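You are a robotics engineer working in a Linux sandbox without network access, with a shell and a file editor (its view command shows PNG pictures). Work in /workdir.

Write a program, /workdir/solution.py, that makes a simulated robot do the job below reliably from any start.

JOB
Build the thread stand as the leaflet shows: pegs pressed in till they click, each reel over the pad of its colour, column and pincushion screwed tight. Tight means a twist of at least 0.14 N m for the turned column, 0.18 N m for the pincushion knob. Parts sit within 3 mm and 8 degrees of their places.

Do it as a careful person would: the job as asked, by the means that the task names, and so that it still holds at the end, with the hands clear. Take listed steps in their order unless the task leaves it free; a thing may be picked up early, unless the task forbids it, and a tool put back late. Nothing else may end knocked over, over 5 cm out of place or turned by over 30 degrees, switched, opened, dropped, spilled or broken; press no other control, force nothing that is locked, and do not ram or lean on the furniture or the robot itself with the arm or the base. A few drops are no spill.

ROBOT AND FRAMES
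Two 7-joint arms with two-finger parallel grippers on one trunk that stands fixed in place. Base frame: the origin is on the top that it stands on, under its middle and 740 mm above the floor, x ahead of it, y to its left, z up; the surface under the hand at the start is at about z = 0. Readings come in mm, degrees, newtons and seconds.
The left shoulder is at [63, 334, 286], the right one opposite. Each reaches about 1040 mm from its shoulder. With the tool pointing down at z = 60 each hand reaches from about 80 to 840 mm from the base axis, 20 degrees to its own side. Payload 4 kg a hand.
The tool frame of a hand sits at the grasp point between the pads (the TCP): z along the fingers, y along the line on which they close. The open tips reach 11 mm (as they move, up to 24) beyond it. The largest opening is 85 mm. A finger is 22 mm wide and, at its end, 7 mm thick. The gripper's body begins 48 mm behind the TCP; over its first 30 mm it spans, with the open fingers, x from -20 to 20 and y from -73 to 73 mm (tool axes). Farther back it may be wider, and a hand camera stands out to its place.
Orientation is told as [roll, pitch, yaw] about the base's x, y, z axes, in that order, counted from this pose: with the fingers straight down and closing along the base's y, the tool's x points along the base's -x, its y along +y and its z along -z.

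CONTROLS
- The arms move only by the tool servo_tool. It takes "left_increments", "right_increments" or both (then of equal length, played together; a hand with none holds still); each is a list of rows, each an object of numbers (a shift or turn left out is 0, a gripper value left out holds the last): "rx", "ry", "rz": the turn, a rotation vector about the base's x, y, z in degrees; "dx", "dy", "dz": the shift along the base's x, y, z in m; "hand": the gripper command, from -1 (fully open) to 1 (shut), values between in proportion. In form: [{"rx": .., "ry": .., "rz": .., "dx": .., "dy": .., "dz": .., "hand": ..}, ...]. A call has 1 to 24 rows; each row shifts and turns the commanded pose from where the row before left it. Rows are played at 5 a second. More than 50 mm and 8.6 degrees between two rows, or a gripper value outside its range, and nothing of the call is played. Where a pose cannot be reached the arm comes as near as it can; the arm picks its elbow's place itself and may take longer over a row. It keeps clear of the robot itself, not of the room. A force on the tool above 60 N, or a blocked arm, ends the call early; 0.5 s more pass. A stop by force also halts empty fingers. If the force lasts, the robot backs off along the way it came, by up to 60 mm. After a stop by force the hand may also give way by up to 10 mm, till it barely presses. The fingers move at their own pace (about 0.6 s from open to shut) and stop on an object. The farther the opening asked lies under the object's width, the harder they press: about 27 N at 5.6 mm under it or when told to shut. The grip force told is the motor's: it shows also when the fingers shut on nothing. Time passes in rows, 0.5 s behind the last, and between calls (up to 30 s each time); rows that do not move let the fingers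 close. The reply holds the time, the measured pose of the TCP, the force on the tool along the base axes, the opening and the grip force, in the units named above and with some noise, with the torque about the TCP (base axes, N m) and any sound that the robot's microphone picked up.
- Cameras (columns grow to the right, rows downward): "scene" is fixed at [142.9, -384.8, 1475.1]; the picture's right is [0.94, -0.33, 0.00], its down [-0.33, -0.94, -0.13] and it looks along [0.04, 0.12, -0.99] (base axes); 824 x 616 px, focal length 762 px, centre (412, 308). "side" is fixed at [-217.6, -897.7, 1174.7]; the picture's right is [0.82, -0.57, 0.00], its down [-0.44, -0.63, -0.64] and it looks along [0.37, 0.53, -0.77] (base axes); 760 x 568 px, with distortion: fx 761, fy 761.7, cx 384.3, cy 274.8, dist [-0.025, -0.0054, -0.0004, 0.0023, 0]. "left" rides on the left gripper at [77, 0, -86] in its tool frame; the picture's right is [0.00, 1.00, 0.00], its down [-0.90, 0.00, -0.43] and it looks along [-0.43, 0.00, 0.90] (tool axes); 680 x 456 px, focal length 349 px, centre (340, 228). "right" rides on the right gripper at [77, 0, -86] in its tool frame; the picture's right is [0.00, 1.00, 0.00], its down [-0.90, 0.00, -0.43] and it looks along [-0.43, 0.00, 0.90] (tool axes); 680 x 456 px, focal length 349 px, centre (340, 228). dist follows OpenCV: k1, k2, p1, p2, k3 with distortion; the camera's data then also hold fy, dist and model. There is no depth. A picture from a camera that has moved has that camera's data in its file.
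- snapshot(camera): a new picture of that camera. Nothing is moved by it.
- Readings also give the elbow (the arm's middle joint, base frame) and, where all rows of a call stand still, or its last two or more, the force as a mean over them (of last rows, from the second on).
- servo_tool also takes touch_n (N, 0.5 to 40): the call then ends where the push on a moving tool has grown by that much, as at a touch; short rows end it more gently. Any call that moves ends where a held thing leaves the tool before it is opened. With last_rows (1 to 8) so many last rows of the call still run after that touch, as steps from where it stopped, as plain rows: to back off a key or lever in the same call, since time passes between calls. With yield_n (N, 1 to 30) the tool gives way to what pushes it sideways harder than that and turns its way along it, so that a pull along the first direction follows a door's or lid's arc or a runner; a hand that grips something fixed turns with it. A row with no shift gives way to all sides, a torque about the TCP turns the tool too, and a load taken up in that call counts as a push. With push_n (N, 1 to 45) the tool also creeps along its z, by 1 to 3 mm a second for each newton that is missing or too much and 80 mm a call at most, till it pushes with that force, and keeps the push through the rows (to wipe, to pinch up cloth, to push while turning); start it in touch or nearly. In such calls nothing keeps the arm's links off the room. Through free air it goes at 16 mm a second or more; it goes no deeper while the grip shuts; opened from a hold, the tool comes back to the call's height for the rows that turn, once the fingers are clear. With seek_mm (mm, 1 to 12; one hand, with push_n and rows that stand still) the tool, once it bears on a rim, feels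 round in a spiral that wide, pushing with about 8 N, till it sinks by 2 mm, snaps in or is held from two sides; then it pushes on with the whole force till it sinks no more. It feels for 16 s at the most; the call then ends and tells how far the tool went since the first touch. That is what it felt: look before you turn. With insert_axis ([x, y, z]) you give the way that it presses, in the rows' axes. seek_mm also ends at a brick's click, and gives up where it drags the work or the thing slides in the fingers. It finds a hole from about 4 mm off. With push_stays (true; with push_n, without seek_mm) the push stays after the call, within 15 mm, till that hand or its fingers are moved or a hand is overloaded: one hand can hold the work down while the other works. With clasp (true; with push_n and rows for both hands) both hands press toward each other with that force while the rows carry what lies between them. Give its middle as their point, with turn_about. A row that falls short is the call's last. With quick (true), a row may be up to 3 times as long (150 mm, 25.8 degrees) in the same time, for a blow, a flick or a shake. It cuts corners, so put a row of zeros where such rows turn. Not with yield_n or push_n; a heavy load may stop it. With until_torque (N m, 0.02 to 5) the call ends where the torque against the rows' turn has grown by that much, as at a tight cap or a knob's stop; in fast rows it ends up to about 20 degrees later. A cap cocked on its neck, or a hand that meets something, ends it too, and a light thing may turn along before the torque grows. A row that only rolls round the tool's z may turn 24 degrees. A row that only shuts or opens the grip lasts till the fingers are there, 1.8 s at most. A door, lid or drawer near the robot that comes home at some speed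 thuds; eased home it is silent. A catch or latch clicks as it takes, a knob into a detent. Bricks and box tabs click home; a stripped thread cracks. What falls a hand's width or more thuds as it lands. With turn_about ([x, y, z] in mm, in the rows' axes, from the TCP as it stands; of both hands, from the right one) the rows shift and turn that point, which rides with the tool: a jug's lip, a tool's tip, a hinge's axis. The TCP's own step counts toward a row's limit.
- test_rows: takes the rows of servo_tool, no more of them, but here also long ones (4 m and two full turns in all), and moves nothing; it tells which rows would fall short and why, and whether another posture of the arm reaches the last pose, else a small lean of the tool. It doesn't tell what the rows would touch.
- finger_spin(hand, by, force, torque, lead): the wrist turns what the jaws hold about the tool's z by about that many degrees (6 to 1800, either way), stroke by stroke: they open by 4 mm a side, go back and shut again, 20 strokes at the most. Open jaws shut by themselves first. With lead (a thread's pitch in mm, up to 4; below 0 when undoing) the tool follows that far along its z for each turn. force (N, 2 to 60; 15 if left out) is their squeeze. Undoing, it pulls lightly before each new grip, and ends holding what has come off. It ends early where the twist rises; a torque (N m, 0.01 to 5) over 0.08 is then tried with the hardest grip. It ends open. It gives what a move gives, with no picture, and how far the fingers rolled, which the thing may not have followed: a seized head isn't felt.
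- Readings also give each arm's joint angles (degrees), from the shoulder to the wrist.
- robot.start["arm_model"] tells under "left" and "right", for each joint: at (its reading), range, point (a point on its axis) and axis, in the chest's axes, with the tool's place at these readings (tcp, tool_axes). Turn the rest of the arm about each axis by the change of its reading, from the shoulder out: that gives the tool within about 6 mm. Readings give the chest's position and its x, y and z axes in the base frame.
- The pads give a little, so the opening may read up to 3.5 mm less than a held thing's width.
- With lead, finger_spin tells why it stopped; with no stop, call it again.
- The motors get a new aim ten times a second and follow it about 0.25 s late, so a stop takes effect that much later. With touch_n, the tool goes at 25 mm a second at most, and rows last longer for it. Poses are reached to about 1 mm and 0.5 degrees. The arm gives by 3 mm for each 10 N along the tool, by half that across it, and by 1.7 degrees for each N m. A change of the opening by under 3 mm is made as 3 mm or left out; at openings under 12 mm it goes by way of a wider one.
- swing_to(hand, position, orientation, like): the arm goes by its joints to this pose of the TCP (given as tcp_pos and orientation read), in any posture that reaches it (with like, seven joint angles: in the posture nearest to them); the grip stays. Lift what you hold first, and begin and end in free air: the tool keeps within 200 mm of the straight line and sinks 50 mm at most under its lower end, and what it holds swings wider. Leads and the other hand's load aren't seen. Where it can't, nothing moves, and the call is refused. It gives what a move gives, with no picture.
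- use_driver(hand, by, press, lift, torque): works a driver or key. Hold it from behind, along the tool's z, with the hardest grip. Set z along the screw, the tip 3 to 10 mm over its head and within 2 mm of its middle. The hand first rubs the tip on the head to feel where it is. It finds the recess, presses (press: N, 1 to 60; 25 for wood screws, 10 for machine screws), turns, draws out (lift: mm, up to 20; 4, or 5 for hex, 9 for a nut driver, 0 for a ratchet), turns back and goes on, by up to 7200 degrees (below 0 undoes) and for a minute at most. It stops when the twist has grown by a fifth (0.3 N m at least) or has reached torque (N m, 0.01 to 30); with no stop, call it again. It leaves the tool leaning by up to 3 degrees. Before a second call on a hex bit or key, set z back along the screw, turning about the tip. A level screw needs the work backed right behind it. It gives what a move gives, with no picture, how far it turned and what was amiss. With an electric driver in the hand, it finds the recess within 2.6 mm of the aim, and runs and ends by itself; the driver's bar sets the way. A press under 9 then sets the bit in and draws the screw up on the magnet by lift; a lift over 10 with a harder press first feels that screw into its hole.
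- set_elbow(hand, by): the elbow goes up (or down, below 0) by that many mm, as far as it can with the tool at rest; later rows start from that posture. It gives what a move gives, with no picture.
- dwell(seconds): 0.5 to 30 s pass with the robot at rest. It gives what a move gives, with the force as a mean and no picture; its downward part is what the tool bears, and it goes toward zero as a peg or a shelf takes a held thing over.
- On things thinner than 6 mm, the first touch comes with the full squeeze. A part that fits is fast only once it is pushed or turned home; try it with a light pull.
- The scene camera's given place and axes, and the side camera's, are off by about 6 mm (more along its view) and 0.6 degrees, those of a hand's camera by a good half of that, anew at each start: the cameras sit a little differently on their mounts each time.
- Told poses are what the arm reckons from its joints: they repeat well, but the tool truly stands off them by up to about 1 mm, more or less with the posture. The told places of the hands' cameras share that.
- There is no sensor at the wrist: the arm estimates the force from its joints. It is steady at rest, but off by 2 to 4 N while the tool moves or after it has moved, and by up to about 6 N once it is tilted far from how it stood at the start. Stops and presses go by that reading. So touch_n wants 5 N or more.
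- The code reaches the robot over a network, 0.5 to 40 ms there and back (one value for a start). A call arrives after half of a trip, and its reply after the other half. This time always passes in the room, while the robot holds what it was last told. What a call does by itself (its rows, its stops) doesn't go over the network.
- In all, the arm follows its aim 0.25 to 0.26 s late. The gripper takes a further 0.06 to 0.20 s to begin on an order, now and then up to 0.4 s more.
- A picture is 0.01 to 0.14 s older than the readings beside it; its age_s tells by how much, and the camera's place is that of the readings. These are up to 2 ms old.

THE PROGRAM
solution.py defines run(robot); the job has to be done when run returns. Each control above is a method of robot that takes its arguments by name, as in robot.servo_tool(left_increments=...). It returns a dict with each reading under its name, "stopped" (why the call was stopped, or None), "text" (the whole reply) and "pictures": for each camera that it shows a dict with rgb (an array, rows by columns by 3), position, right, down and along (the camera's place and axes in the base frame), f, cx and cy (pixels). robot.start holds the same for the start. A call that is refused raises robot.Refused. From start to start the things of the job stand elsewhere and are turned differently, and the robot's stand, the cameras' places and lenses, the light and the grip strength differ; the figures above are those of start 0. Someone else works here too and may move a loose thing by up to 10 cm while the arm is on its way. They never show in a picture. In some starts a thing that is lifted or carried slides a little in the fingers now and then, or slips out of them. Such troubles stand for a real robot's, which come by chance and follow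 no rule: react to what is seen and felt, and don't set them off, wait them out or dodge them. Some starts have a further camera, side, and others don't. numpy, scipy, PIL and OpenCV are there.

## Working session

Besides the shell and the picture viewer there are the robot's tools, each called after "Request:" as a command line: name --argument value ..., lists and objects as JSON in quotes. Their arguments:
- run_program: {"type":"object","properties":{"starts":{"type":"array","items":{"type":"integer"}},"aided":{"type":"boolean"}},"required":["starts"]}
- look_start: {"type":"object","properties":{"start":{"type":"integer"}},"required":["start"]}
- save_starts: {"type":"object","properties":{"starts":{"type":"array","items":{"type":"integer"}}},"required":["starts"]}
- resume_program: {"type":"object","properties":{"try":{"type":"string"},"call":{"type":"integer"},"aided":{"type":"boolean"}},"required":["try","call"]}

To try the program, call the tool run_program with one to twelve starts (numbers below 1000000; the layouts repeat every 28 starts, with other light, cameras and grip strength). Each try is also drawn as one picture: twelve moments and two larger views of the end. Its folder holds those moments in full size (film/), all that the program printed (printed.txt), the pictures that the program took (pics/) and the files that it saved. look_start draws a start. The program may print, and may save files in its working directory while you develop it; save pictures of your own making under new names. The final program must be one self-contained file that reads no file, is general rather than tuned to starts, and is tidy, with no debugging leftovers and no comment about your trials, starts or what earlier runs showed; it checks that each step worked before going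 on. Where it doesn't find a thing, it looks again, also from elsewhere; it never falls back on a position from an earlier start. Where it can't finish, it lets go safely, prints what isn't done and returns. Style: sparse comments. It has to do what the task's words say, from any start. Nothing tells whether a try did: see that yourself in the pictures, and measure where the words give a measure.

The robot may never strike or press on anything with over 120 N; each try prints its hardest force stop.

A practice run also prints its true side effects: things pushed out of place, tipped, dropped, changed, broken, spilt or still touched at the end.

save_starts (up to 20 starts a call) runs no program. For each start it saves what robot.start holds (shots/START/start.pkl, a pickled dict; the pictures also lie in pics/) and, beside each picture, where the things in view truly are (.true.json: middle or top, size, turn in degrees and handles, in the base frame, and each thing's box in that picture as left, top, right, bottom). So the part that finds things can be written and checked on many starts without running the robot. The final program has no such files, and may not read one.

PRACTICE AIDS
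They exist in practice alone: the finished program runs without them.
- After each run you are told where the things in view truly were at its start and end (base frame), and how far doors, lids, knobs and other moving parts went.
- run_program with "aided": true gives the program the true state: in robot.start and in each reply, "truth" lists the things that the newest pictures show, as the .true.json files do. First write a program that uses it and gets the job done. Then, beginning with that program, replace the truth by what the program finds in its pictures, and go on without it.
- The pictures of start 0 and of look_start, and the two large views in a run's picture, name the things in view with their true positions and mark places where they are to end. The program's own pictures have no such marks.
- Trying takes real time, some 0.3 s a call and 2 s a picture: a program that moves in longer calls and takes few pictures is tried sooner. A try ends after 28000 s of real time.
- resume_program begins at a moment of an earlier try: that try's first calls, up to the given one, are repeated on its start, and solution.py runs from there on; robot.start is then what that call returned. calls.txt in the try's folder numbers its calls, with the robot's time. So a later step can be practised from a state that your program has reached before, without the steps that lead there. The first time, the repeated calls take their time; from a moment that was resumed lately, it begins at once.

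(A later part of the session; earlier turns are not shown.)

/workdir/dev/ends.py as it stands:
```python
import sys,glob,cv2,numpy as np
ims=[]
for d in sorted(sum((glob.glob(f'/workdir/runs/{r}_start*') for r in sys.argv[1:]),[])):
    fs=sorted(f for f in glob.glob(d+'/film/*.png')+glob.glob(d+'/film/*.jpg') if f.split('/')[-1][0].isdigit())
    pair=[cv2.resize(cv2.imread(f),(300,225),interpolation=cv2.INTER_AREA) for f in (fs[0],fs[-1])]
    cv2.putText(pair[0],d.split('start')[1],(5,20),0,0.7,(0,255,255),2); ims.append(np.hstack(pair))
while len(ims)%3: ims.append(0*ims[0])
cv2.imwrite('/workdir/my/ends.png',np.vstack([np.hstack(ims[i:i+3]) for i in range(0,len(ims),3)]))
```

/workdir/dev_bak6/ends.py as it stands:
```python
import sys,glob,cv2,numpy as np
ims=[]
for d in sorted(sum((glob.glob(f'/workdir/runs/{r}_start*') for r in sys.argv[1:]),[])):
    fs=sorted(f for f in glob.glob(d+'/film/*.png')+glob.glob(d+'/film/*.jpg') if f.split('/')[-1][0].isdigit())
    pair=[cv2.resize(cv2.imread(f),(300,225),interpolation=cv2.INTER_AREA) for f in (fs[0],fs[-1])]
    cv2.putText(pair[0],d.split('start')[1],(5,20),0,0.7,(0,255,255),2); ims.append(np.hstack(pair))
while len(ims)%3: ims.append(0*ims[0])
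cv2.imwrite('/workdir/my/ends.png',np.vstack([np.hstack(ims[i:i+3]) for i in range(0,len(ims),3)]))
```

View /workdir/my/ends.png

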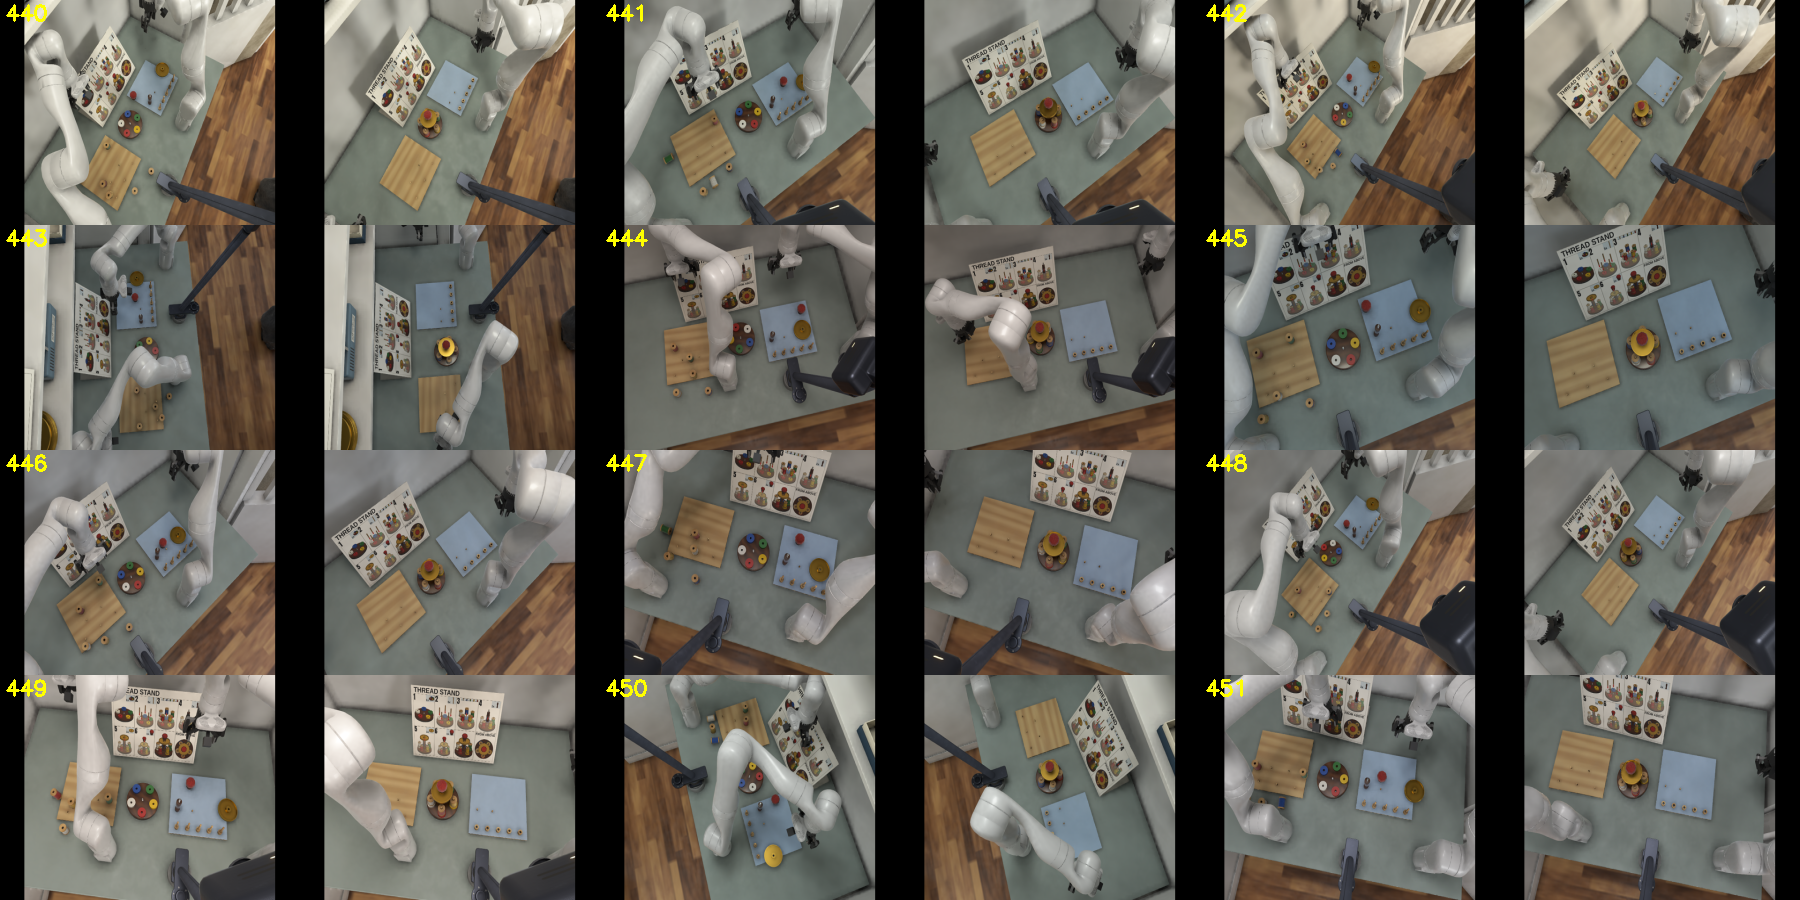

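Request:
run_program --starts '[452,453,454,455,456,457,458,459,460,461,462,463]'

```text
start 452: the program ran to its end; ended at 923 s after 428 calls; force stops 0; side effects: none; picture: runs/054_start452/film.png
truly, at the start (base frame, mm): thread stand foot middle [220.0, -20.0, 18.0], turned -80.0 degrees; red cotton reel middle [277.0, 312.0, 31.0], turned 158.0 degrees; yellow cotton reel middle [161.0, 318.0, 31.0], turned -161.0 degrees; green cotton reel middle [336.0, 183.0, 31.0], turned -154.0 degrees; blue cotton reel middle [66.0, 160.0, 23.0], turned 40.0 degrees; white cotton reel middle [225.0, 369.0, 31.0], turned 37.0 degrees; pin dish middle [265.0, -439.0, 13.0], turned 142.0 degrees; wooden peg middle [175.0, -180.0, 42.0], turned -90.0 degrees; wooden peg middle [175.0, -230.0, 42.0], turned -90.0 degrees; wooden peg middle [175.0, -280.0, 42.0], turned -90.0 degrees; wooden peg middle [175.0, -330.0, 42.0], turned -90.0 degrees; wooden peg middle [175.0, -380.0, 42.0], turned -90.0 degrees; turned column middle [250.0, -180.0, 63.0], turned -90.0 degrees; pincushion knob middle [313.0, -280.0, 33.0], turned 94.0 degrees; thread stand leaflet middle [531.0, 81.0, 133.0], turned -89.0 degrees; thread stand board middle [280.0, -280.0, 12.0], turned -90.0 degrees
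truly, at the end (base frame, mm): thread stand foot middle [220.0, -20.0, 18.0], turned -80.0 degrees; red cotton reel middle [166.0, -30.0, 56.0], turned 161.0 degrees; yellow cotton reel middle [213.0, -74.0, 56.0], turned -146.0 degrees; green cotton reel middle [270.0, -43.0, 56.0], turned -158.0 degrees; blue cotton reel middle [258.0, 20.0, 56.0], turned 21.0 degrees; white cotton reel middle [195.0, 29.0, 56.0], turned 22.0 degrees; pin dish middle [221.0, -19.0, 115.0], turned -142.0 degrees; wooden peg middle [166.0, -29.0, 56.0], turned -105.0 degrees; wooden peg middle [213.0, -74.0, 56.0], turned -89.0 degrees; wooden peg middle [270.0, -44.0, 56.0], turned -161.0 degrees; wooden peg middle [258.0, 20.0, 56.0], turned -134.0 degrees; wooden peg middle [194.0, 29.0, 56.0], turned -161.0 degrees; turned column middle [220.0, -20.0, 77.0], turned -85.0 degrees; pincushion knob middle [220.0, -20.0, 148.0], turned 106.0 degrees; thread stand board middle [279.0, -279.0, 12.0], turned -90.0 degrees; reel board middle [280.0, 250.0, 9.0], turned -90.0 degrees
Setback: the left arm stopped in row 10 (left hand): the held thing left the tool.
Setback: the left arm stopped in row 3 (left hand): the arm was blocked (arm near the robot's body).
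The thread stand is built.

start 453: the program ran to its end; ended at 780 s after 346 calls; force stops 0; side effects: none; picture: runs/054_start453/film.png
truly, at the start (base frame, mm): thread stand foot middle [339.0, -171.0, 18.0], turned -163.0 degrees; red cotton reel middle [302.0, 199.0, 31.0], turned -96.0 degrees; yellow cotton reel middle [201.0, 218.0, 31.0], turned 123.0 degrees; green cotton reel middle [381.0, -2.0, 31.0], turned 180.0 degrees; blue cotton reel middle [146.0, 23.0, 23.0], turned -19.0 degrees; white cotton reel middle [157.0, 107.0, 15.0], turned 102.0 degrees; pin dish middle [319.0, -536.0, 16.0], turned -178.0 degrees; wooden peg middle [225.0, -330.0, 42.0], turned -90.0 degrees; wooden peg middle [225.0, -380.0, 42.0], turned -90.0 degrees; wooden peg middle [225.0, -430.0, 42.0], turned -90.0 degrees; wooden peg middle [225.0, -480.0, 42.0], turned -90.0 degrees; wooden peg middle [225.0, -530.0, 42.0], turned -90.0 degrees; turned column middle [300.0, -330.0, 63.0], turned -90.0 degrees; pincushion knob middle [394.0, -352.0, 33.0], turned 75.0 degrees; thread stand leaflet middle [596.0, -88.0, 133.0], turned -96.0 degrees; thread stand board middle [330.0, -430.0, 12.0], turned -90.0 degrees
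truly, at the end (base frame, mm): thread stand foot middle [339.0, -171.0, 18.0], turned -163.0 degrees; red cotton reel middle [323.0, -118.0, 56.0], turned -96.0 degrees; yellow cotton reel middle [285.0, -170.0, 56.0], turned 45.0 degrees; green cotton reel middle [322.0, -223.0, 56.0], turned 137.0 degrees; blue cotton reel middle [383.0, -205.0, 56.0], turned -13.0 degrees; white cotton reel middle [384.0, -139.0, 56.0], turned -105.0 degrees; pin dish middle [340.0, -171.0, 115.0], turned -132.0 degrees; wooden peg middle [323.0, -119.0, 56.0], turned -99.0 degrees; wooden peg middle [284.0, -171.0, 56.0], turned -71.0 degrees; wooden peg middle [322.0, -223.0, 56.0], turned -65.0 degrees; wooden peg middle [383.0, -204.0, 56.0], turned -32.0 degrees; wooden peg middle [384.0, -140.0, 56.0], turned -40.0 degrees; turned column middle [339.0, -171.0, 77.0], turned -65.0 degrees; pincushion knob middle [339.0, -171.0, 148.0], turned 107.0 degrees; thread stand board middle [331.0, -430.0, 12.0], turned -90.0 degrees; reel board middle [330.0, 100.0, 9.0], turned -90.0 degrees
The thread stand is built.

start 454: the program ran to its end; ended at 891 s after 400 calls; force stops 0; side effects: none; picture: runs/054_start454/film.png
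truly, at the start (base frame, mm): thread stand foot middle [281.0, -112.0, 18.0], turned 113.0 degrees; red cotton reel middle [327.0, 174.0, 31.0], turned 12.0 degrees; yellow cotton reel middle [176.0, 276.0, 31.0], turned 14.0 degrees; green cotton reel middle [236.0, 327.0, 15.0], turned -178.0 degrees; blue cotton reel middle [74.0, 85.0, 23.0], turned 47.0 degrees; white cotton reel middle [179.0, 192.0, 31.0], turned -81.0 degrees; pin dish middle [265.0, -458.0, 16.0], turned -90.0 degrees; wooden peg middle [175.0, -280.0, 42.0], turned -90.0 degrees; wooden peg middle [175.0, -330.0, 42.0], turned -90.0 degrees; wooden peg middle [175.0, -380.0, 42.0], turned -90.0 degrees; wooden peg middle [175.0, -430.0, 42.0], turned -90.0 degrees; wooden peg middle [175.0, -480.0, 42.0], turned -90.0 degrees; turned column middle [250.0, -280.0, 63.0], turned -90.0 degrees; pincushion knob middle [336.0, -319.0, 33.0], turned 147.0 degrees; thread stand leaflet middle [539.0, -82.0, 133.0], turned -91.0 degrees; reel board middle [280.0, 150.0, 9.0], turned -90.0 degrees
truly, at the end (base frame, mm): thread stand foot middle [282.0, -112.0, 18.0], turned 113.0 degrees; red cotton reel middle [332.0, -90.0, 56.0], turned -22.0 degrees; yellow cotton reel middle [277.0, -57.0, 56.0], turned 44.0 degrees; green cotton reel middle [227.0, -99.0, 56.0], turned -121.0 degrees; blue cotton reel middle [254.0, -159.0, 56.0], turned -18.0 degrees; white cotton reel middle [318.0, -153.0, 56.0], turned -115.0 degrees; pin dish middle [282.0, -112.0, 115.0], turned -30.0 degrees; wooden peg middle [332.0, -90.0, 56.0], turned -166.0 degrees; wooden peg middle [277.0, -57.0, 56.0], turned -138.0 degrees; wooden peg middle [228.0, -99.0, 56.0], turned 164.0 degrees; wooden peg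 middle [253.0, -159.0, 56.0], turned -82.0 degrees; wooden peg middle [318.0, -153.0, 56.0], turned -5.0 degrees; turned column middle [282.0, -112.0, 77.0], turned -83.0 degrees; pincushion knob middle [282.0, -112.0, 148.0], turned -171.0 degrees; thread stand board middle [280.0, -379.0, 12.0], turned -90.0 degrees; reel board middle [280.0, 150.0, 9.0], turned -90.0 degrees
The thread stand is built.

start 455: the program ran to its end; ended at 846 s after 378 calls; force stops 0; side effects: none; picture: runs/054_start455/film.png
truly, at the start (base frame, mm): thread stand foot middle [275.0, -112.0, 18.0], turned 134.0 degrees; red cotton reel middle [343.0, 169.0, 31.0], turned -71.0 degrees; yellow cotton reel middle [98.0, 139.0, 23.0], turned -43.0 degrees; green cotton reel middle [237.0, 217.0, 31.0], turned 41.0 degrees; blue cotton reel middle [114.0, 30.0, 23.0], turned 114.0 degrees; white cotton reel middle [199.0, 320.0, 15.0], turned 4.0 degrees; pin dish middle [265.0, -458.0, 16.0], turned -90.0 degrees; wooden peg middle [175.0, -280.0, 42.0], turned -90.0 degrees; wooden peg middle [175.0, -330.0, 42.0], turned -90.0 degrees; wooden peg middle [175.0, -380.0, 42.0], turned -90.0 degrees; wooden peg middle [175.0, -430.0, 42.0], turned -90.0 degrees; wooden peg middle [175.0, -480.0, 42.0], turned -90.0 degrees; turned column middle [250.0, -280.0, 63.0], turned -90.0 degrees; pincushion knob middle [340.0, -312.0, 33.0], turned 49.0 degrees; thread stand leaflet middle [557.0, -145.0, 133.0], turned -88.0 degrees; thread stand board middle [280.0, -380.0, 12.0], turned -90.0 degrees
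truly, at the end (base frame, mm): thread stand foot middle [275.0, -112.0, 18.0], turned 134.0 degrees; red cotton reel middle [315.0, -74.0, 56.0], turned -76.0 degrees; yellow cotton reel middle [251.0, -63.0, 56.0], turned -70.0 degrees; green cotton reel middle [221.0, -120.0, 56.0], turned 36.0 degrees; blue cotton reel middle [266.0, -167.0, 56.0], turned 111.0 degrees; white cotton reel middle [323.0, -138.0, 56.0], turned -105.0 degrees; pin dish middle [275.0, -112.0, 115.0], turned -33.0 degrees; wooden peg middle [315.0, -74.0, 56.0], turned -156.0 degrees; wooden peg middle [251.0, -63.0, 56.0], turned -139.0 degrees; wooden peg middle [221.0, -120.0, 56.0], turned -52.0 degrees; wooden peg middle [266.0, -166.0, 56.0], turned -108.0 degrees; wooden peg middle [324.0, -138.0, 56.0], turned -22.0 degrees; turned column middle [275.0, -112.0, 77.0], turned -84.0 degrees; pincushion knob middle [275.0, -112.0, 148.0], turned 83.0 degrees; thread stand board middle [280.0, -379.0, 12.0], turned -90.0 degrees; reel board middle [280.0, 150.0, 9.0], turned -90.0 degrees
The thread stand is built.

start 456: the program ran to its end; ended at 1174 s after 568 calls; force stops 0; side effects: none; picture: runs/054_start456/film.png
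truly, at the start (base frame, mm): thread stand foot middle [354.0, -163.0, 18.0], turned 156.0 degrees; red cotton reel middle [313.0, 184.0, 31.0], turned -131.0 degrees; yellow cotton reel middle [141.0, 199.0, 23.0], turned -152.0 degrees; green cotton reel middle [406.0, 3.0, 31.0], turned 84.0 degrees; blue cotton reel middle [159.0, 34.0, 15.0], turned 90.0 degrees; white cotton reel middle [211.0, 167.0, 31.0], turned -108.0 degrees; pin dish middle [300.0, -586.0, 14.0], turned 173.0 degrees; wooden peg middle [225.0, -330.0, 42.0], turned -90.0 degrees; wooden peg middle [225.0, -380.0, 42.0], turned -90.0 degrees; wooden peg middle [225.0, -430.0, 42.0], turned -90.0 degrees; wooden peg middle [225.0, -480.0, 42.0], turned -90.0 degrees; wooden peg middle [225.0, -530.0, 42.0], turned -90.0 degrees; turned column middle [300.0, -330.0, 63.0], turned -90.0 degrees; pincushion knob middle [414.0, -495.0, 33.0], turned -160.0 degrees; thread stand leaflet middle [592.0, -95.0, 133.0], turned -90.0 degrees; thread stand board middle [330.0, -430.0, 12.0], turned -90.0 degrees
truly, at the end (base frame, mm): thread stand foot middle [354.0, -162.0, 18.0], turned 156.0 degrees; red cotton reel middle [376.0, -112.0, 56.0], turned -134.0 degrees; yellow cotton reel middle [312.0, -126.0, 56.0], turned -171.0 degrees; green cotton reel middle [306.0, -189.0, 56.0], turned -74.0 degrees; blue cotton reel middle [365.0, -216.0, 56.0], turned -120.0 degrees; white cotton reel middle [408.0, -168.0, 56.0], turned -148.0 degrees; pin dish middle [354.0, -162.0, 115.0], turned -110.0 degrees; wooden peg middle [376.0, -112.0, 56.0], turned -100.0 degrees; wooden peg middle [313.0, -125.0, 56.0], turned -75.0 degrees; wooden peg middle [306.0, -190.0, 56.0], turned -32.0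 degrees; wooden peg middle [365.0, -216.0, 56.0], turned -34.0 degrees; wooden peg middle [408.0, -168.0, 56.0], turned -30.0 degrees; turned column middle [354.0, -162.0, 77.0], turned -86.0 degrees; pincushion knob middle [354.0, -162.0, 148.0], turned -99.0 degrees; thread stand board middle [330.0, -430.0, 12.0], turned -90.0 degrees; reel board middle [330.0, 100.0, 9.0], turned -90.0 degrees
Setback: the right arm stopped in row 11 (right hand): the held thing left the tool.
Setback: the green reel is not where it was.
Setback: the right arm stopped in row 8 (right hand): the held thing left the tool.
Setback: the left arm stopped in row 4 (left hand): the held thing left the tool.
The thread stand is built.

start 457: the program ran to its end; ended at 795 s after 354 calls; force stops 0; side effects: none; picture: runs/054_start457/film.png
truly, at the start (base frame, mm): thread stand foot middle [297.0, -69.0, 18.0], turned -84.0 degrees; red cotton reel middle [415.0, 126.0, 31.0], turned -25.0 degrees; yellow cotton reel middle [151.0, 241.0, 23.0], turned 99.0 degrees; green cotton reel middle [367.0, 195.0, 31.0], turned 147.0 degrees; blue cotton reel middle [151.0, 108.0, 23.0], turned -80.0 degrees; white cotton reel middle [206.0, 196.0, 31.0], turned 57.0 degrees; pin dish middle [315.0, -408.0, 16.0], turned -90.0 degrees; wooden peg middle [225.0, -230.0, 42.0], turned -90.0 degrees; wooden peg middle [225.0, -280.0, 42.0], turned -90.0 degrees; wooden peg middle [225.0, -330.0, 42.0], turned -90.0 degrees; wooden peg middle [225.0, -380.0, 42.0], turned -90.0 degrees; wooden peg middle [225.0, -430.0, 42.0], turned -90.0 degrees; turned column middle [300.0, -230.0, 63.0], turned -90.0 degrees; pincushion knob middle [373.0, -274.0, 33.0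], turned -179.0 degrees; thread stand leaflet middle [589.0, -50.0, 133.0], turned -92.0 degrees; thread stand board middle [330.0, -330.0, 12.0], turned -90.0 degrees
truly, at the end (base frame, mm): thread stand foot middle [297.0, -69.0, 18.0], turned -84.0 degrees; red cotton reel middle [243.0, -74.0, 56.0], turned -22.0 degrees; yellow cotton reel middle [285.0, -123.0, 56.0], turned 123.0 degrees; green cotton reel middle [345.0, -97.0, 56.0], turned 136.0 degrees; blue cotton reel middle [338.0, -33.0, 56.0], turned -113.0 degrees; white cotton reel middle [275.0, -19.0, 56.0], turned 38.0 degrees; pin dish middle [297.0, -69.0, 115.0], turned -43.0 degrees; wooden peg middle [242.0, -74.0, 56.0], turned -88.0 degrees; wooden peg middle [285.0, -123.0, 56.0], turned -74.0 degrees; wooden peg middle [344.0, -97.0, 56.0], turned -74.0 degrees; wooden peg middle [338.0, -33.0, 56.0], turned -25.0 degrees; wooden peg middle [275.0, -19.0, 56.0], turned -18.0 degrees; turned column middle [297.0, -69.0, 77.0], turned -86.0 degrees; pincushion knob middle [297.0, -69.0, 148.0], turned -145.0 degrees; thread stand board middle [330.0, -329.0, 12.0], turned -90.0 degrees; reel board middle [330.0, 200.0, 9.0], turned -90.0 degrees
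The thread stand is built.

start 458: the program ran to its end; ended at 996 s after 483 calls; force stops 0; side effects: none; picture: runs/054_start458/film.png
truly, at the start (base frame, mm): thread stand foot middle [232.0, 253.0, 18.0], turned -180.0 degrees; red cotton reel middle [279.0, 529.0, 31.0], turned -8.0 degrees; yellow cotton reel middle [51.0, 611.0, 15.0], turned -97.0 degrees; green cotton reel middle [260.0, 635.0, 31.0], turned -19.0 degrees; blue cotton reel middle [11.0, 534.0, 23.0], turned -46.0 degrees; white cotton reel middle [164.0, 523.0, 31.0], turned 116.0 degrees; pin dish middle [215.0, -108.0, 16.0], turned -90.0 degrees; wooden peg middle [125.0, 70.0, 42.0], turned -90.0 degrees; wooden peg middle [125.0, 20.0, 42.0], turned -90.0 degrees; wooden peg middle [125.0, -30.0, 42.0], turned -90.0 degrees; wooden peg middle [125.0, -80.0, 42.0], turned -90.0 degrees; wooden peg middle [125.0, -130.0, 42.0], turned -90.0 degrees; turned column middle [200.0, 70.0, 63.0], turned -90.0 degrees; pincushion knob middle [229.0, -13.0, 33.0], turned 151.0 degrees; reel board middle [224.0, 534.0, 9.0], turned -90.0 degrees; thread stand leaflet middle [484.0, 240.0, 133.0], turned -89.0 degrees
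truly, at the end (base frame, mm): thread stand foot middle [232.0, 253.0, 18.0], turned -180.0 degrees; red cotton reel middle [232.0, 307.0, 56.0], turned -62.0 degrees; yellow cotton reel middle [180.0, 270.0, 56.0], turned 135.0 degrees; green cotton reel middle [200.0, 208.0, 56.0], turned -87.0 degrees; blue cotton reel middle [264.0, 209.0, 56.0], turned -156.0 degrees; white cotton reel middle [284.0, 271.0, 56.0], turned 112.0 degrees; pin dish middle [232.0, 254.0, 115.0], turned -73.0 degrees; wooden peg middle [232.0, 308.0, 56.0], turned -102.0 degrees; wooden peg middle [180.0, 270.0, 56.0], turned -31.0 degrees; wooden peg middle [200.0, 208.0, 56.0], turned -29.0 degrees; wooden peg middle [265.0, 209.0, 56.0], turned -94.0 degrees; wooden peg middle [284.0, 270.0, 56.0], turned -44.0 degrees; turned column middle [232.0, 253.0, 77.0], turned -86.0 degrees; pincushion knob middle [232.0, 253.0, 148.0], turned -22.0 degrees; reel board middle [224.0, 534.0, 9.0], turned -90.0 degrees; thread stand board middle [230.0, -31.0, 12.0], turned -90.0 degrees
Setback: the right arm stopped in row 7 (right hand): the held thing left the tool.
The thread stand is built.

start 459: the program ran to its end; ended at 833 s after 366 calls; force stops 0; side effects: none; picture: runs/054_start459/film.png
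truly, at the start (base frame, mm): thread stand foot middle [267.0, -110.0, 18.0], turned -66.0 degrees; red cotton reel middle [237.0, 160.0, 31.0], turned 28.0 degrees; yellow cotton reel middle [122.0, 121.0, 23.0], turned 65.0 degrees; green cotton reel middle [307.0, 302.0, 23.0], turned -121.0 degrees; blue cotton reel middle [111.0, 42.0, 23.0], turned 178.0 degrees; white cotton reel middle [129.0, 239.0, 26.0], turned 124.0 degrees; pin dish middle [265.0, -458.0, 16.0], turned -90.0 degrees; wooden peg middle [175.0, -280.0, 42.0], turned -90.0 degrees; wooden peg middle [175.0, -330.0, 42.0], turned -90.0 degrees; wooden peg middle [175.0, -380.0, 42.0], turned -90.0 degrees; wooden peg middle [175.0, -430.0, 42.0], turned -90.0 degrees; wooden peg middle [175.0, -480.0, 42.0], turned -90.0 degrees; turned column middle [250.0, -280.0, 63.0], turned -90.0 degrees; pincushion knob middle [336.0, -366.0, 33.0], turned -110.0 degrees; thread stand leaflet middle [548.0, -94.0, 133.0], turned -86.0 degrees; reel board middle [280.0, 150.0, 9.0], turned -90.0 degrees
truly, at the end (base frame, mm): thread stand foot middle [267.0, -110.0, 18.0], turned -66.0 degrees; red cotton reel middle [216.0, -132.0, 56.0], turned 15.0 degrees; yellow cotton reel middle [272.0, -165.0, 56.0], turned 44.0 degrees; green cotton reel middle [320.0, -122.0, 56.0], turned 162.0 degrees; blue cotton reel middle [295.0, -62.0, 56.0], turned 119.0 degrees; white cotton reel middle [231.0, -69.0, 56.0], turned -166.0 degrees; pin dish middle [266.0, -110.0, 115.0], turned -35.0 degrees; wooden peg middle [216.0, -132.0, 56.0], turned -178.0 degrees; wooden peg middle [272.0, -165.0, 56.0], turned -146.0 degrees; wooden peg middle [320.0, -122.0, 56.0], turned 174.0 degrees; wooden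 peg middle [295.0, -63.0, 56.0], turned -102.0 degrees; wooden peg middle [230.0, -69.0, 56.0], turned -16.0 degrees; turned column middle [267.0, -110.0, 77.0], turned -83.0 degrees; pincushion knob middle [267.0, -110.0, 148.0], turned -62.0 degrees; thread stand board middle [280.0, -378.0, 12.0], turned -91.0 degrees; reel board middle [280.0, 150.0, 9.0], turned -90.0 degrees
The thread stand is built.

start 460: the program ran to its end; ended at 1020 s after 513 calls; force stops 0; side effects: none; picture: runs/054_start460/film.png
truly, at the start (base frame, mm): thread stand foot middle [357.0, -144.0, 18.0], turned -9.0 degrees; red cotton reel middle [296.0, 192.0, 31.0], turned -13.0 degrees; yellow cotton reel middle [269.0, 123.0, 31.0], turned -169.0 degrees; green cotton reel middle [371.0, 261.0, 23.0], turned 104.0 degrees; blue cotton reel middle [137.0, -9.0, 23.0], turned -25.0 degrees; white cotton reel middle [144.0, 205.0, 23.0], turned -14.0 degrees; pin dish middle [315.0, -508.0, 16.0], turned -90.0 degrees; wooden peg middle [225.0, -330.0, 42.0], turned -90.0 degrees; wooden peg middle [225.0, -380.0, 42.0], turned -90.0 degrees; wooden peg middle [225.0, -430.0, 42.0], turned -90.0 degrees; wooden peg middle [225.0, -480.0, 42.0], turned -90.0 degrees; wooden peg middle [225.0, -530.0, 42.0], turned -90.0 degrees; turned column middle [300.0, -330.0, 63.0], turned -90.0 degrees; pincushion knob middle [395.0, -335.0, 33.0], turned -107.0 degrees; thread stand leaflet middle [587.0, -215.0, 133.0], turned -92.0 degrees; thread stand board middle [330.0, -430.0, 12.0], turned -90.0 degrees
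truly, at the end (base frame, mm): thread stand foot middle [357.0, -144.0, 18.0], turned -9.0 degrees; red cotton reel middle [349.0, -199.0, 56.0], turned -77.0 degrees; yellow cotton reel middle [406.0, -170.0, 56.0], turned -156.0 degrees; green cotton reel middle [396.0, -106.0, 56.0], turned 77.0 degrees; blue cotton reel middle [332.0, -95.0, 56.0], turned -84.0 degrees; white cotton reel middle [303.0, -152.0, 56.0], turned -51.0 degrees; pin dish middle [357.0, -144.0, 115.0], turned -45.0 degrees; wooden peg middle [348.0, -199.0, 56.0], turned -102.0 degrees; wooden peg middle [406.0, -169.0, 56.0], turned -75.0 degrees; wooden peg middle [396.0, -106.0, 56.0], turned -34.0 degrees; wooden peg middle [332.0, -95.0, 56.0], turned -15.0 degrees; wooden peg middle [303.0, -153.0, 56.0], turned -135.0 degrees; turned column middle [357.0, -144.0, 77.0], turned -76.0 degrees; pincushion knob middle [357.0, -144.0, 148.0], turned -94.0 degrees; thread stand board middle [326.0, -430.0, 12.0], turned -89.0 degrees; reel board middle [330.0, 100.0, 9.0], turned -90.0 degrees
Setback: the right arm stopped in row 8 (right hand): the held thing left the tool.
Setback: the fingers did not get hold of the peg.
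Setback: the knob is not where it was.
The thread stand is built.

start 461: the program ran to its end; ended at 794 s after 369 calls; force stops 0; side effects: none; picture: runs/054_start461/film.png
truly, at the start (base frame, mm): thread stand foot middle [330.0, -185.0, 18.0], turned -97.0 degrees; red cotton reel middle [338.0, 168.0, 31.0], turned 115.0 degrees; yellow cotton reel middle [149.0, 171.0, 23.0], turned 33.0 degrees; green cotton reel middle [383.0, -13.0, 31.0], turned -71.0 degrees; blue cotton reel middle [160.0, -1.0, 15.0], turned 97.0 degrees; white cotton reel middle [259.0, 214.0, 31.0], turned 95.0 degrees; pin dish middle [315.0, -508.0, 16.0], turned -90.0 degrees; wooden peg middle [225.0, -330.0, 42.0], turned -90.0 degrees; wooden peg middle [225.0, -380.0, 42.0], turned -90.0 degrees; wooden peg middle [225.0, -430.0, 42.0], turned -90.0 degrees; wooden peg middle [225.0, -480.0, 42.0], turned -90.0 degrees; wooden peg middle [225.0, -530.0, 42.0], turned -90.0 degrees; turned column middle [300.0, -330.0, 63.0], turned -90.0 degrees; pincushion knob middle [364.0, -385.0, 33.0], turned -52.0 degrees; thread stand leaflet middle [593.0, -155.0, 133.0], turned -90.0 degrees; thread stand board middle [330.0, -430.0, 12.0], turned -90.0 degrees
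truly, at the end (base frame, mm): thread stand foot middle [331.0, -185.0, 18.0], turned -97.0 degrees; red cotton reel middle [276.0, -179.0, 56.0], turned 138.0 degrees; yellow cotton reel middle [308.0, -236.0, 56.0], turned 3.0 degrees; green cotton reel middle [371.0, -223.0, 56.0], turned -82.0 degrees; blue cotton reel middle [379.0, -159.0, 56.0], turned -75.0 degrees; white cotton reel middle [320.0, -132.0, 56.0], turned 125.0 degrees; pin dish middle [331.0, -186.0, 115.0], turned -56.0 degrees; wooden peg middle [276.0, -179.0, 56.0], turned -86.0 degrees; wooden peg middle [308.0, -235.0, 56.0], turned -77.0 degrees; wooden peg middle [371.0, -223.0, 56.0], turned -74.0 degrees; wooden peg middle [379.0, -159.0, 56.0], turned -21.0 degrees; wooden peg middle [320.0, -132.0, 56.0], turned -10.0 degrees; turned column middle [331.0, -185.0, 77.0], turned -59.0 degrees; pincushion knob middle [331.0, -185.0, 148.0], turned -6.0 degrees; thread stand board middle [331.0, -428.0, 12.0], turned -90.0 degrees; reel board middle [330.0, 100.0, 9.0], turned -90.0 degrees
The thread stand is built.

start 462: the program ran to its end; ended at 869 s after 406 calls; force stops 0; side effects: none; picture: runs/054_start462/film.png
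truly, at the start (base frame, mm): thread stand foot middle [280.0, -217.0, 18.0], turned -5.0 degrees; red cotton reel middle [301.0, -24.0, 31.0], turned 155.0 degrees; yellow cotton reel middle [214.0, 220.0, 16.0], turned 174.0 degrees; green cotton reel middle [240.0, 154.0, 31.0], turned 81.0 degrees; blue cotton reel middle [193.0, -74.0, 31.0], turned 11.0 degrees; white cotton reel middle [97.0, 158.0, 23.0], turned -175.0 degrees; pin dish middle [258.0, -575.0, 16.0], turned 27.0 degrees; wooden peg middle [175.0, -380.0, 42.0], turned -90.0 degrees; wooden peg middle [175.0, -430.0, 42.0], turned -90.0 degrees; wooden peg middle [175.0, -480.0, 42.0], turned -90.0 degrees; wooden peg middle [175.0, -530.0, 42.0], turned -90.0 degrees; wooden peg middle [175.0, -580.0, 42.0], turned -90.0 degrees; turned column middle [250.0, -380.0, 63.0], turned -90.0 degrees; pincushion knob middle [340.0, -433.0, 33.0], turned -139.0 degrees; thread stand leaflet middle [557.0, -210.0, 133.0], turned -91.0 degrees; reel board middle [280.0, 50.0, 9.0], turned -90.0 degrees
truly, at the end (base frame, mm): thread stand foot middle [280.0, -218.0, 18.0], turned -5.0 degrees; red cotton reel middle [275.0, -272.0, 56.0], turned 119.0 degrees; yellow cotton reel middle [331.0, -239.0, 56.0], turned 55.0 degrees; green cotton reel middle [317.0, -177.0, 56.0], turned 77.0 degrees; blue cotton reel middle [252.0, -171.0, 56.0], turned 11.0 degrees; white cotton reel middle [227.0, -230.0, 56.0], turned -136.0 degrees; pin dish middle [280.0, -217.0, 115.0], turned 84.0 degrees; wooden peg middle [275.0, -272.0, 56.0], turned -50.0 degrees; wooden peg middle [331.0, -239.0, 56.0], turned -43.0 degrees; wooden peg middle [316.0, -176.0, 56.0], turned 8.0 degrees; wooden peg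 middle [252.0, -170.0, 56.0], turned -10.0 degrees; wooden peg middle [227.0, -230.0, 56.0], turned -24.0 degrees; turned column middle [280.0, -218.0, 77.0], turned -109.0 degrees; pincushion knob middle [280.0, -218.0, 148.0], turned -83.0 degrees; thread stand board middle [280.0, -480.0, 12.0], turned -90.0 degrees; reel board middle [280.0, 50.0, 9.0], turned -90.0 degrees
The thread stand is built.

start 463: the program ran to its end; ended at 803 s after 367 calls; force stops 0; side effects: none; picture: runs/054_start463/film.png
truly, at the start (base frame, mm): thread stand foot middle [303.0, -75.0, 18.0], turned -83.0 degrees; red cotton reel middle [299.0, 221.0, 31.0], turned -100.0 degrees; yellow cotton reel middle [192.0, 342.0, 31.0], turned 147.0 degrees; green cotton reel middle [351.0, 275.0, 31.0], turned -167.0 degrees; blue cotton reel middle [130.0, 206.0, 23.0], turned 169.0 degrees; white cotton reel middle [197.0, 216.0, 31.0], turned 112.0 degrees; pin dish middle [322.0, -365.0, 16.0], turned -95.0 degrees; wooden peg middle [225.0, -230.0, 42.0], turned -90.0 degrees; wooden peg middle [225.0, -280.0, 42.0], turned -90.0 degrees; wooden peg middle [225.0, -330.0, 42.0], turned -90.0 degrees; wooden peg middle [225.0, -380.0, 42.0], turned -90.0 degrees; wooden peg middle [225.0, -430.0, 42.0], turned -90.0 degrees; turned column middle [300.0, -230.0, 63.0], turned -90.0 degrees; pincushion knob middle [377.0, -252.0, 33.0], turned -72.0 degrees; reel board middle [322.0, 215.0, 9.0], turned -88.0 degrees; thread stand leaflet middle [591.0, -180.0, 133.0], turned -91.0 degrees
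truly, at the end (base frame, mm): thread stand foot middle [303.0, -76.0, 18.0], turned -82.0 degrees; red cotton reel middle [249.0, -83.0, 56.0], turned -97.0 degrees; yellow cotton reel middle [294.0, -129.0, 56.0], turned 101.0 degrees; green cotton reel middle [352.0, -102.0, 56.0], turned -157.0 degrees; blue cotton reel middle [343.0, -38.0, 56.0], turned 169.0 degrees; white cotton reel middle [280.0, -26.0, 56.0], turned 88.0 degrees; pin dish middle [303.0, -76.0, 115.0], turned -99.0 degrees; wooden peg middle [249.0, -83.0, 56.0], turned -92.0 degrees; wooden peg middle [293.0, -130.0, 56.0], turned -78.0 degrees; wooden peg middle [352.0, -102.0, 56.0], turned -77.0 degrees; wooden peg middle [343.0, -38.0, 56.0], turned -22.0 degrees; wooden peg middle [280.0, -26.0, 56.0], turned -12.0 degrees; turned column middle [303.0, -76.0, 77.0], turned -92.0 degrees; pincushion knob middle [303.0, -76.0, 148.0], turned -59.0 degrees; reel board middle [322.0, 215.0, 9.0], turned -88.0 degrees; thread stand board middle [331.0, -329.0, 12.0], turned -90.0 degrees
The thread stand is built.
```

```bash
cd /workdir; cmp solution.py keep/solution_053.py && echo unchanged; python dev/ends.py 054
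cat > my/check054.py <<'E'
import numpy as np
# foot (x, y, turn); reels red..white; pegs; dish
D={452:((220,-20,-80),[(166,-30),(213,-74),(270,-43),(258,20),(195,29)],[(166,-29),(213,-74),(270,-44),(258,20),(194,29)],(221,-19)),
453:((339,-171,-163),[(323,-118),(285,-170),(322,-223),(383,-205),(384,-139)],[(323,-119),(284,-171),(322,-223),(383,-204),(384,-140)],(340,-171)),
454:((282,-112,113),[(332,-90),(277,-57),(227,-99),(254,-159),(318,-153)],[(332,-90),(277,-57),(228,-99),(253,-159),(318,-153)],(282,-112)),
455:((275,-112,134),[(315,-74),(251,-63),(221,-120),(266,-167),(323,-138)],[(315,-74),(251,-63),(221,-120),(266,-166),(324,-138)],(275,-112)),
456:((354,-162,156),[(376,-112),(312,-126),(306,-189),(365,-216),(408,-168)],[(376,-112),(313,-125),(306,-190),(365,-216),(408,-168)],(354,-162)),
457:((297,-69,-84),[(243,-74),(285,-123),(345,-97),(338,-33),(275,-19)],[(242,-74),(285,-123),(344,-97),(338,-33),(275,-19)],(297,-69)),
458:((232,253,-180),[(232,307),(180,270),(200,208),(264,209),(284,271)],[(232,308),(180,270),(200,208),(265,209),(284,270)],(232,254)),
459:((267,-110,-66),[(216,-132),(272,-165),(320,-122),(295,-62),(231,-69)],[(216,-132),(272,-165),(320,-122),(295,-63),(230,-69)],(266,-110)),
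460:((357,-144,-9),[(349,-199),(406,-170),(396,-106),(332,-95),(303,-152)],[(348,-199),(406,-169),(396,-106),(332,-95),(303,-153)],(357,-144)),
461:((331,-185,-97),[(276,-179),(308,-236),(371,-223),(379,-159),(320,-132)],[(276,-179),(308,-235),(371,-223),(379,-159),(320,-132)],(331,-186)),
462:((280,-218,-5),[(275,-272),(331,-239),(317,-177),(252,-171),(227,-230)],[(275,-272),(331,-239),(316,-176),(252,-170),(227,-230)],(280,-217)),
463:((303,-76,-82),[(249,-83),(294,-129),(352,-102),(343,-38),(280,-26)],[(249,-83),(293,-130),(352,-102),(343,-38),(280,-26)],(303,-76))}
for s,(f,r,g,d) in D.items():
    a=np.radians(f[2]-90+72*np.arange(5)); p=np.c_[f[0]+55*np.cos(a),f[1]+55*np.sin(a)]
    print(s,'reels',np.round(np.linalg.norm(p-np.array(r),axis=1).max(),1),'pegs',np.round(np.linalg.norm(p[:,None]-np.array(g),axis=2).min(1).max(),1),'dish',round(float(np.hypot(d[0]-f[0],d[1]-f[1])),1))
E
python my/check054.py; cat runs/054_start452/printed.txt; ls runs/054_start452/pics | grep -v json | sort -n | tr '\n' ' '
```

```text
unchanged
452 reels 1.2 pegs 0.8 dish 1.4
453 reels 1.0 pegs 1.0 dish 1.0
454 reels 1.5 pegs 0.8 dish 0.0
455 reels 1.0 pegs 0.6 dish 0.0
456 reels 1.4 pegs 0.7 dish 0.0
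457 reels 1.0 pegs 0.8 dish 0.0
458 reels 1.1 pegs 0.8 dish 1.0
459 reels 1.0 pegs 1.0 dish 1.0
460 reels 1.0 pegs 0.9 dish 0.0
461 reels 1.2 pegs 1.1 dish 1.0
462 reels 1.0 pegs 0.9 dish 1.0
463 reels 1.3 pegs 1.2 dish 0.0
Setback: the left arm stopped in row 10 (left hand): the held thing left the tool.
Setback: the left arm stopped in row 3 (left hand): the arm was blocked (arm near the robot's body).
The thread stand is built.
000_left.png 000_right.png 000_scene.png 000_side.png 010_left.png 012_left.png 015_left.png 017_left.png 019_right.png 022_right.png 024_right.png 026_right.png 029_left.png 031_left.png 033_right.png 036_right.png 041_left.png 045_left.png 051_left.png 058_right.png 063_right.png 068_right.png 077_left.png 086_left.png 102_left.png 113_left.png 125_left.png 137_left.png 145_left.png 154_left.png 169_left.png 180_left.png 194_left.png 205_left.png 219_left.png 232_left.png 234_left.png 236_left.png 239_left.png 241_right.png 243_right.png 245_right.png 247_right.png 249_left.png 251_left.png 253_right.png 255_right.png 265_right.png 273_right.png 282_right.png 286_right.png 293_right.png 301_right.png 304_right.png 313_right.png 322_right.png 326_left.png 336_left.png 342_left.png 345_left.png 353_left.png 362_left.png 371_left.png 380_left.png 383_left.png 391_left.png 394_left.png 408_left.png 416_right.png 423_right.png 433_right.png 441_left.png 451_left.png 454_left.png 472_left.png 
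```

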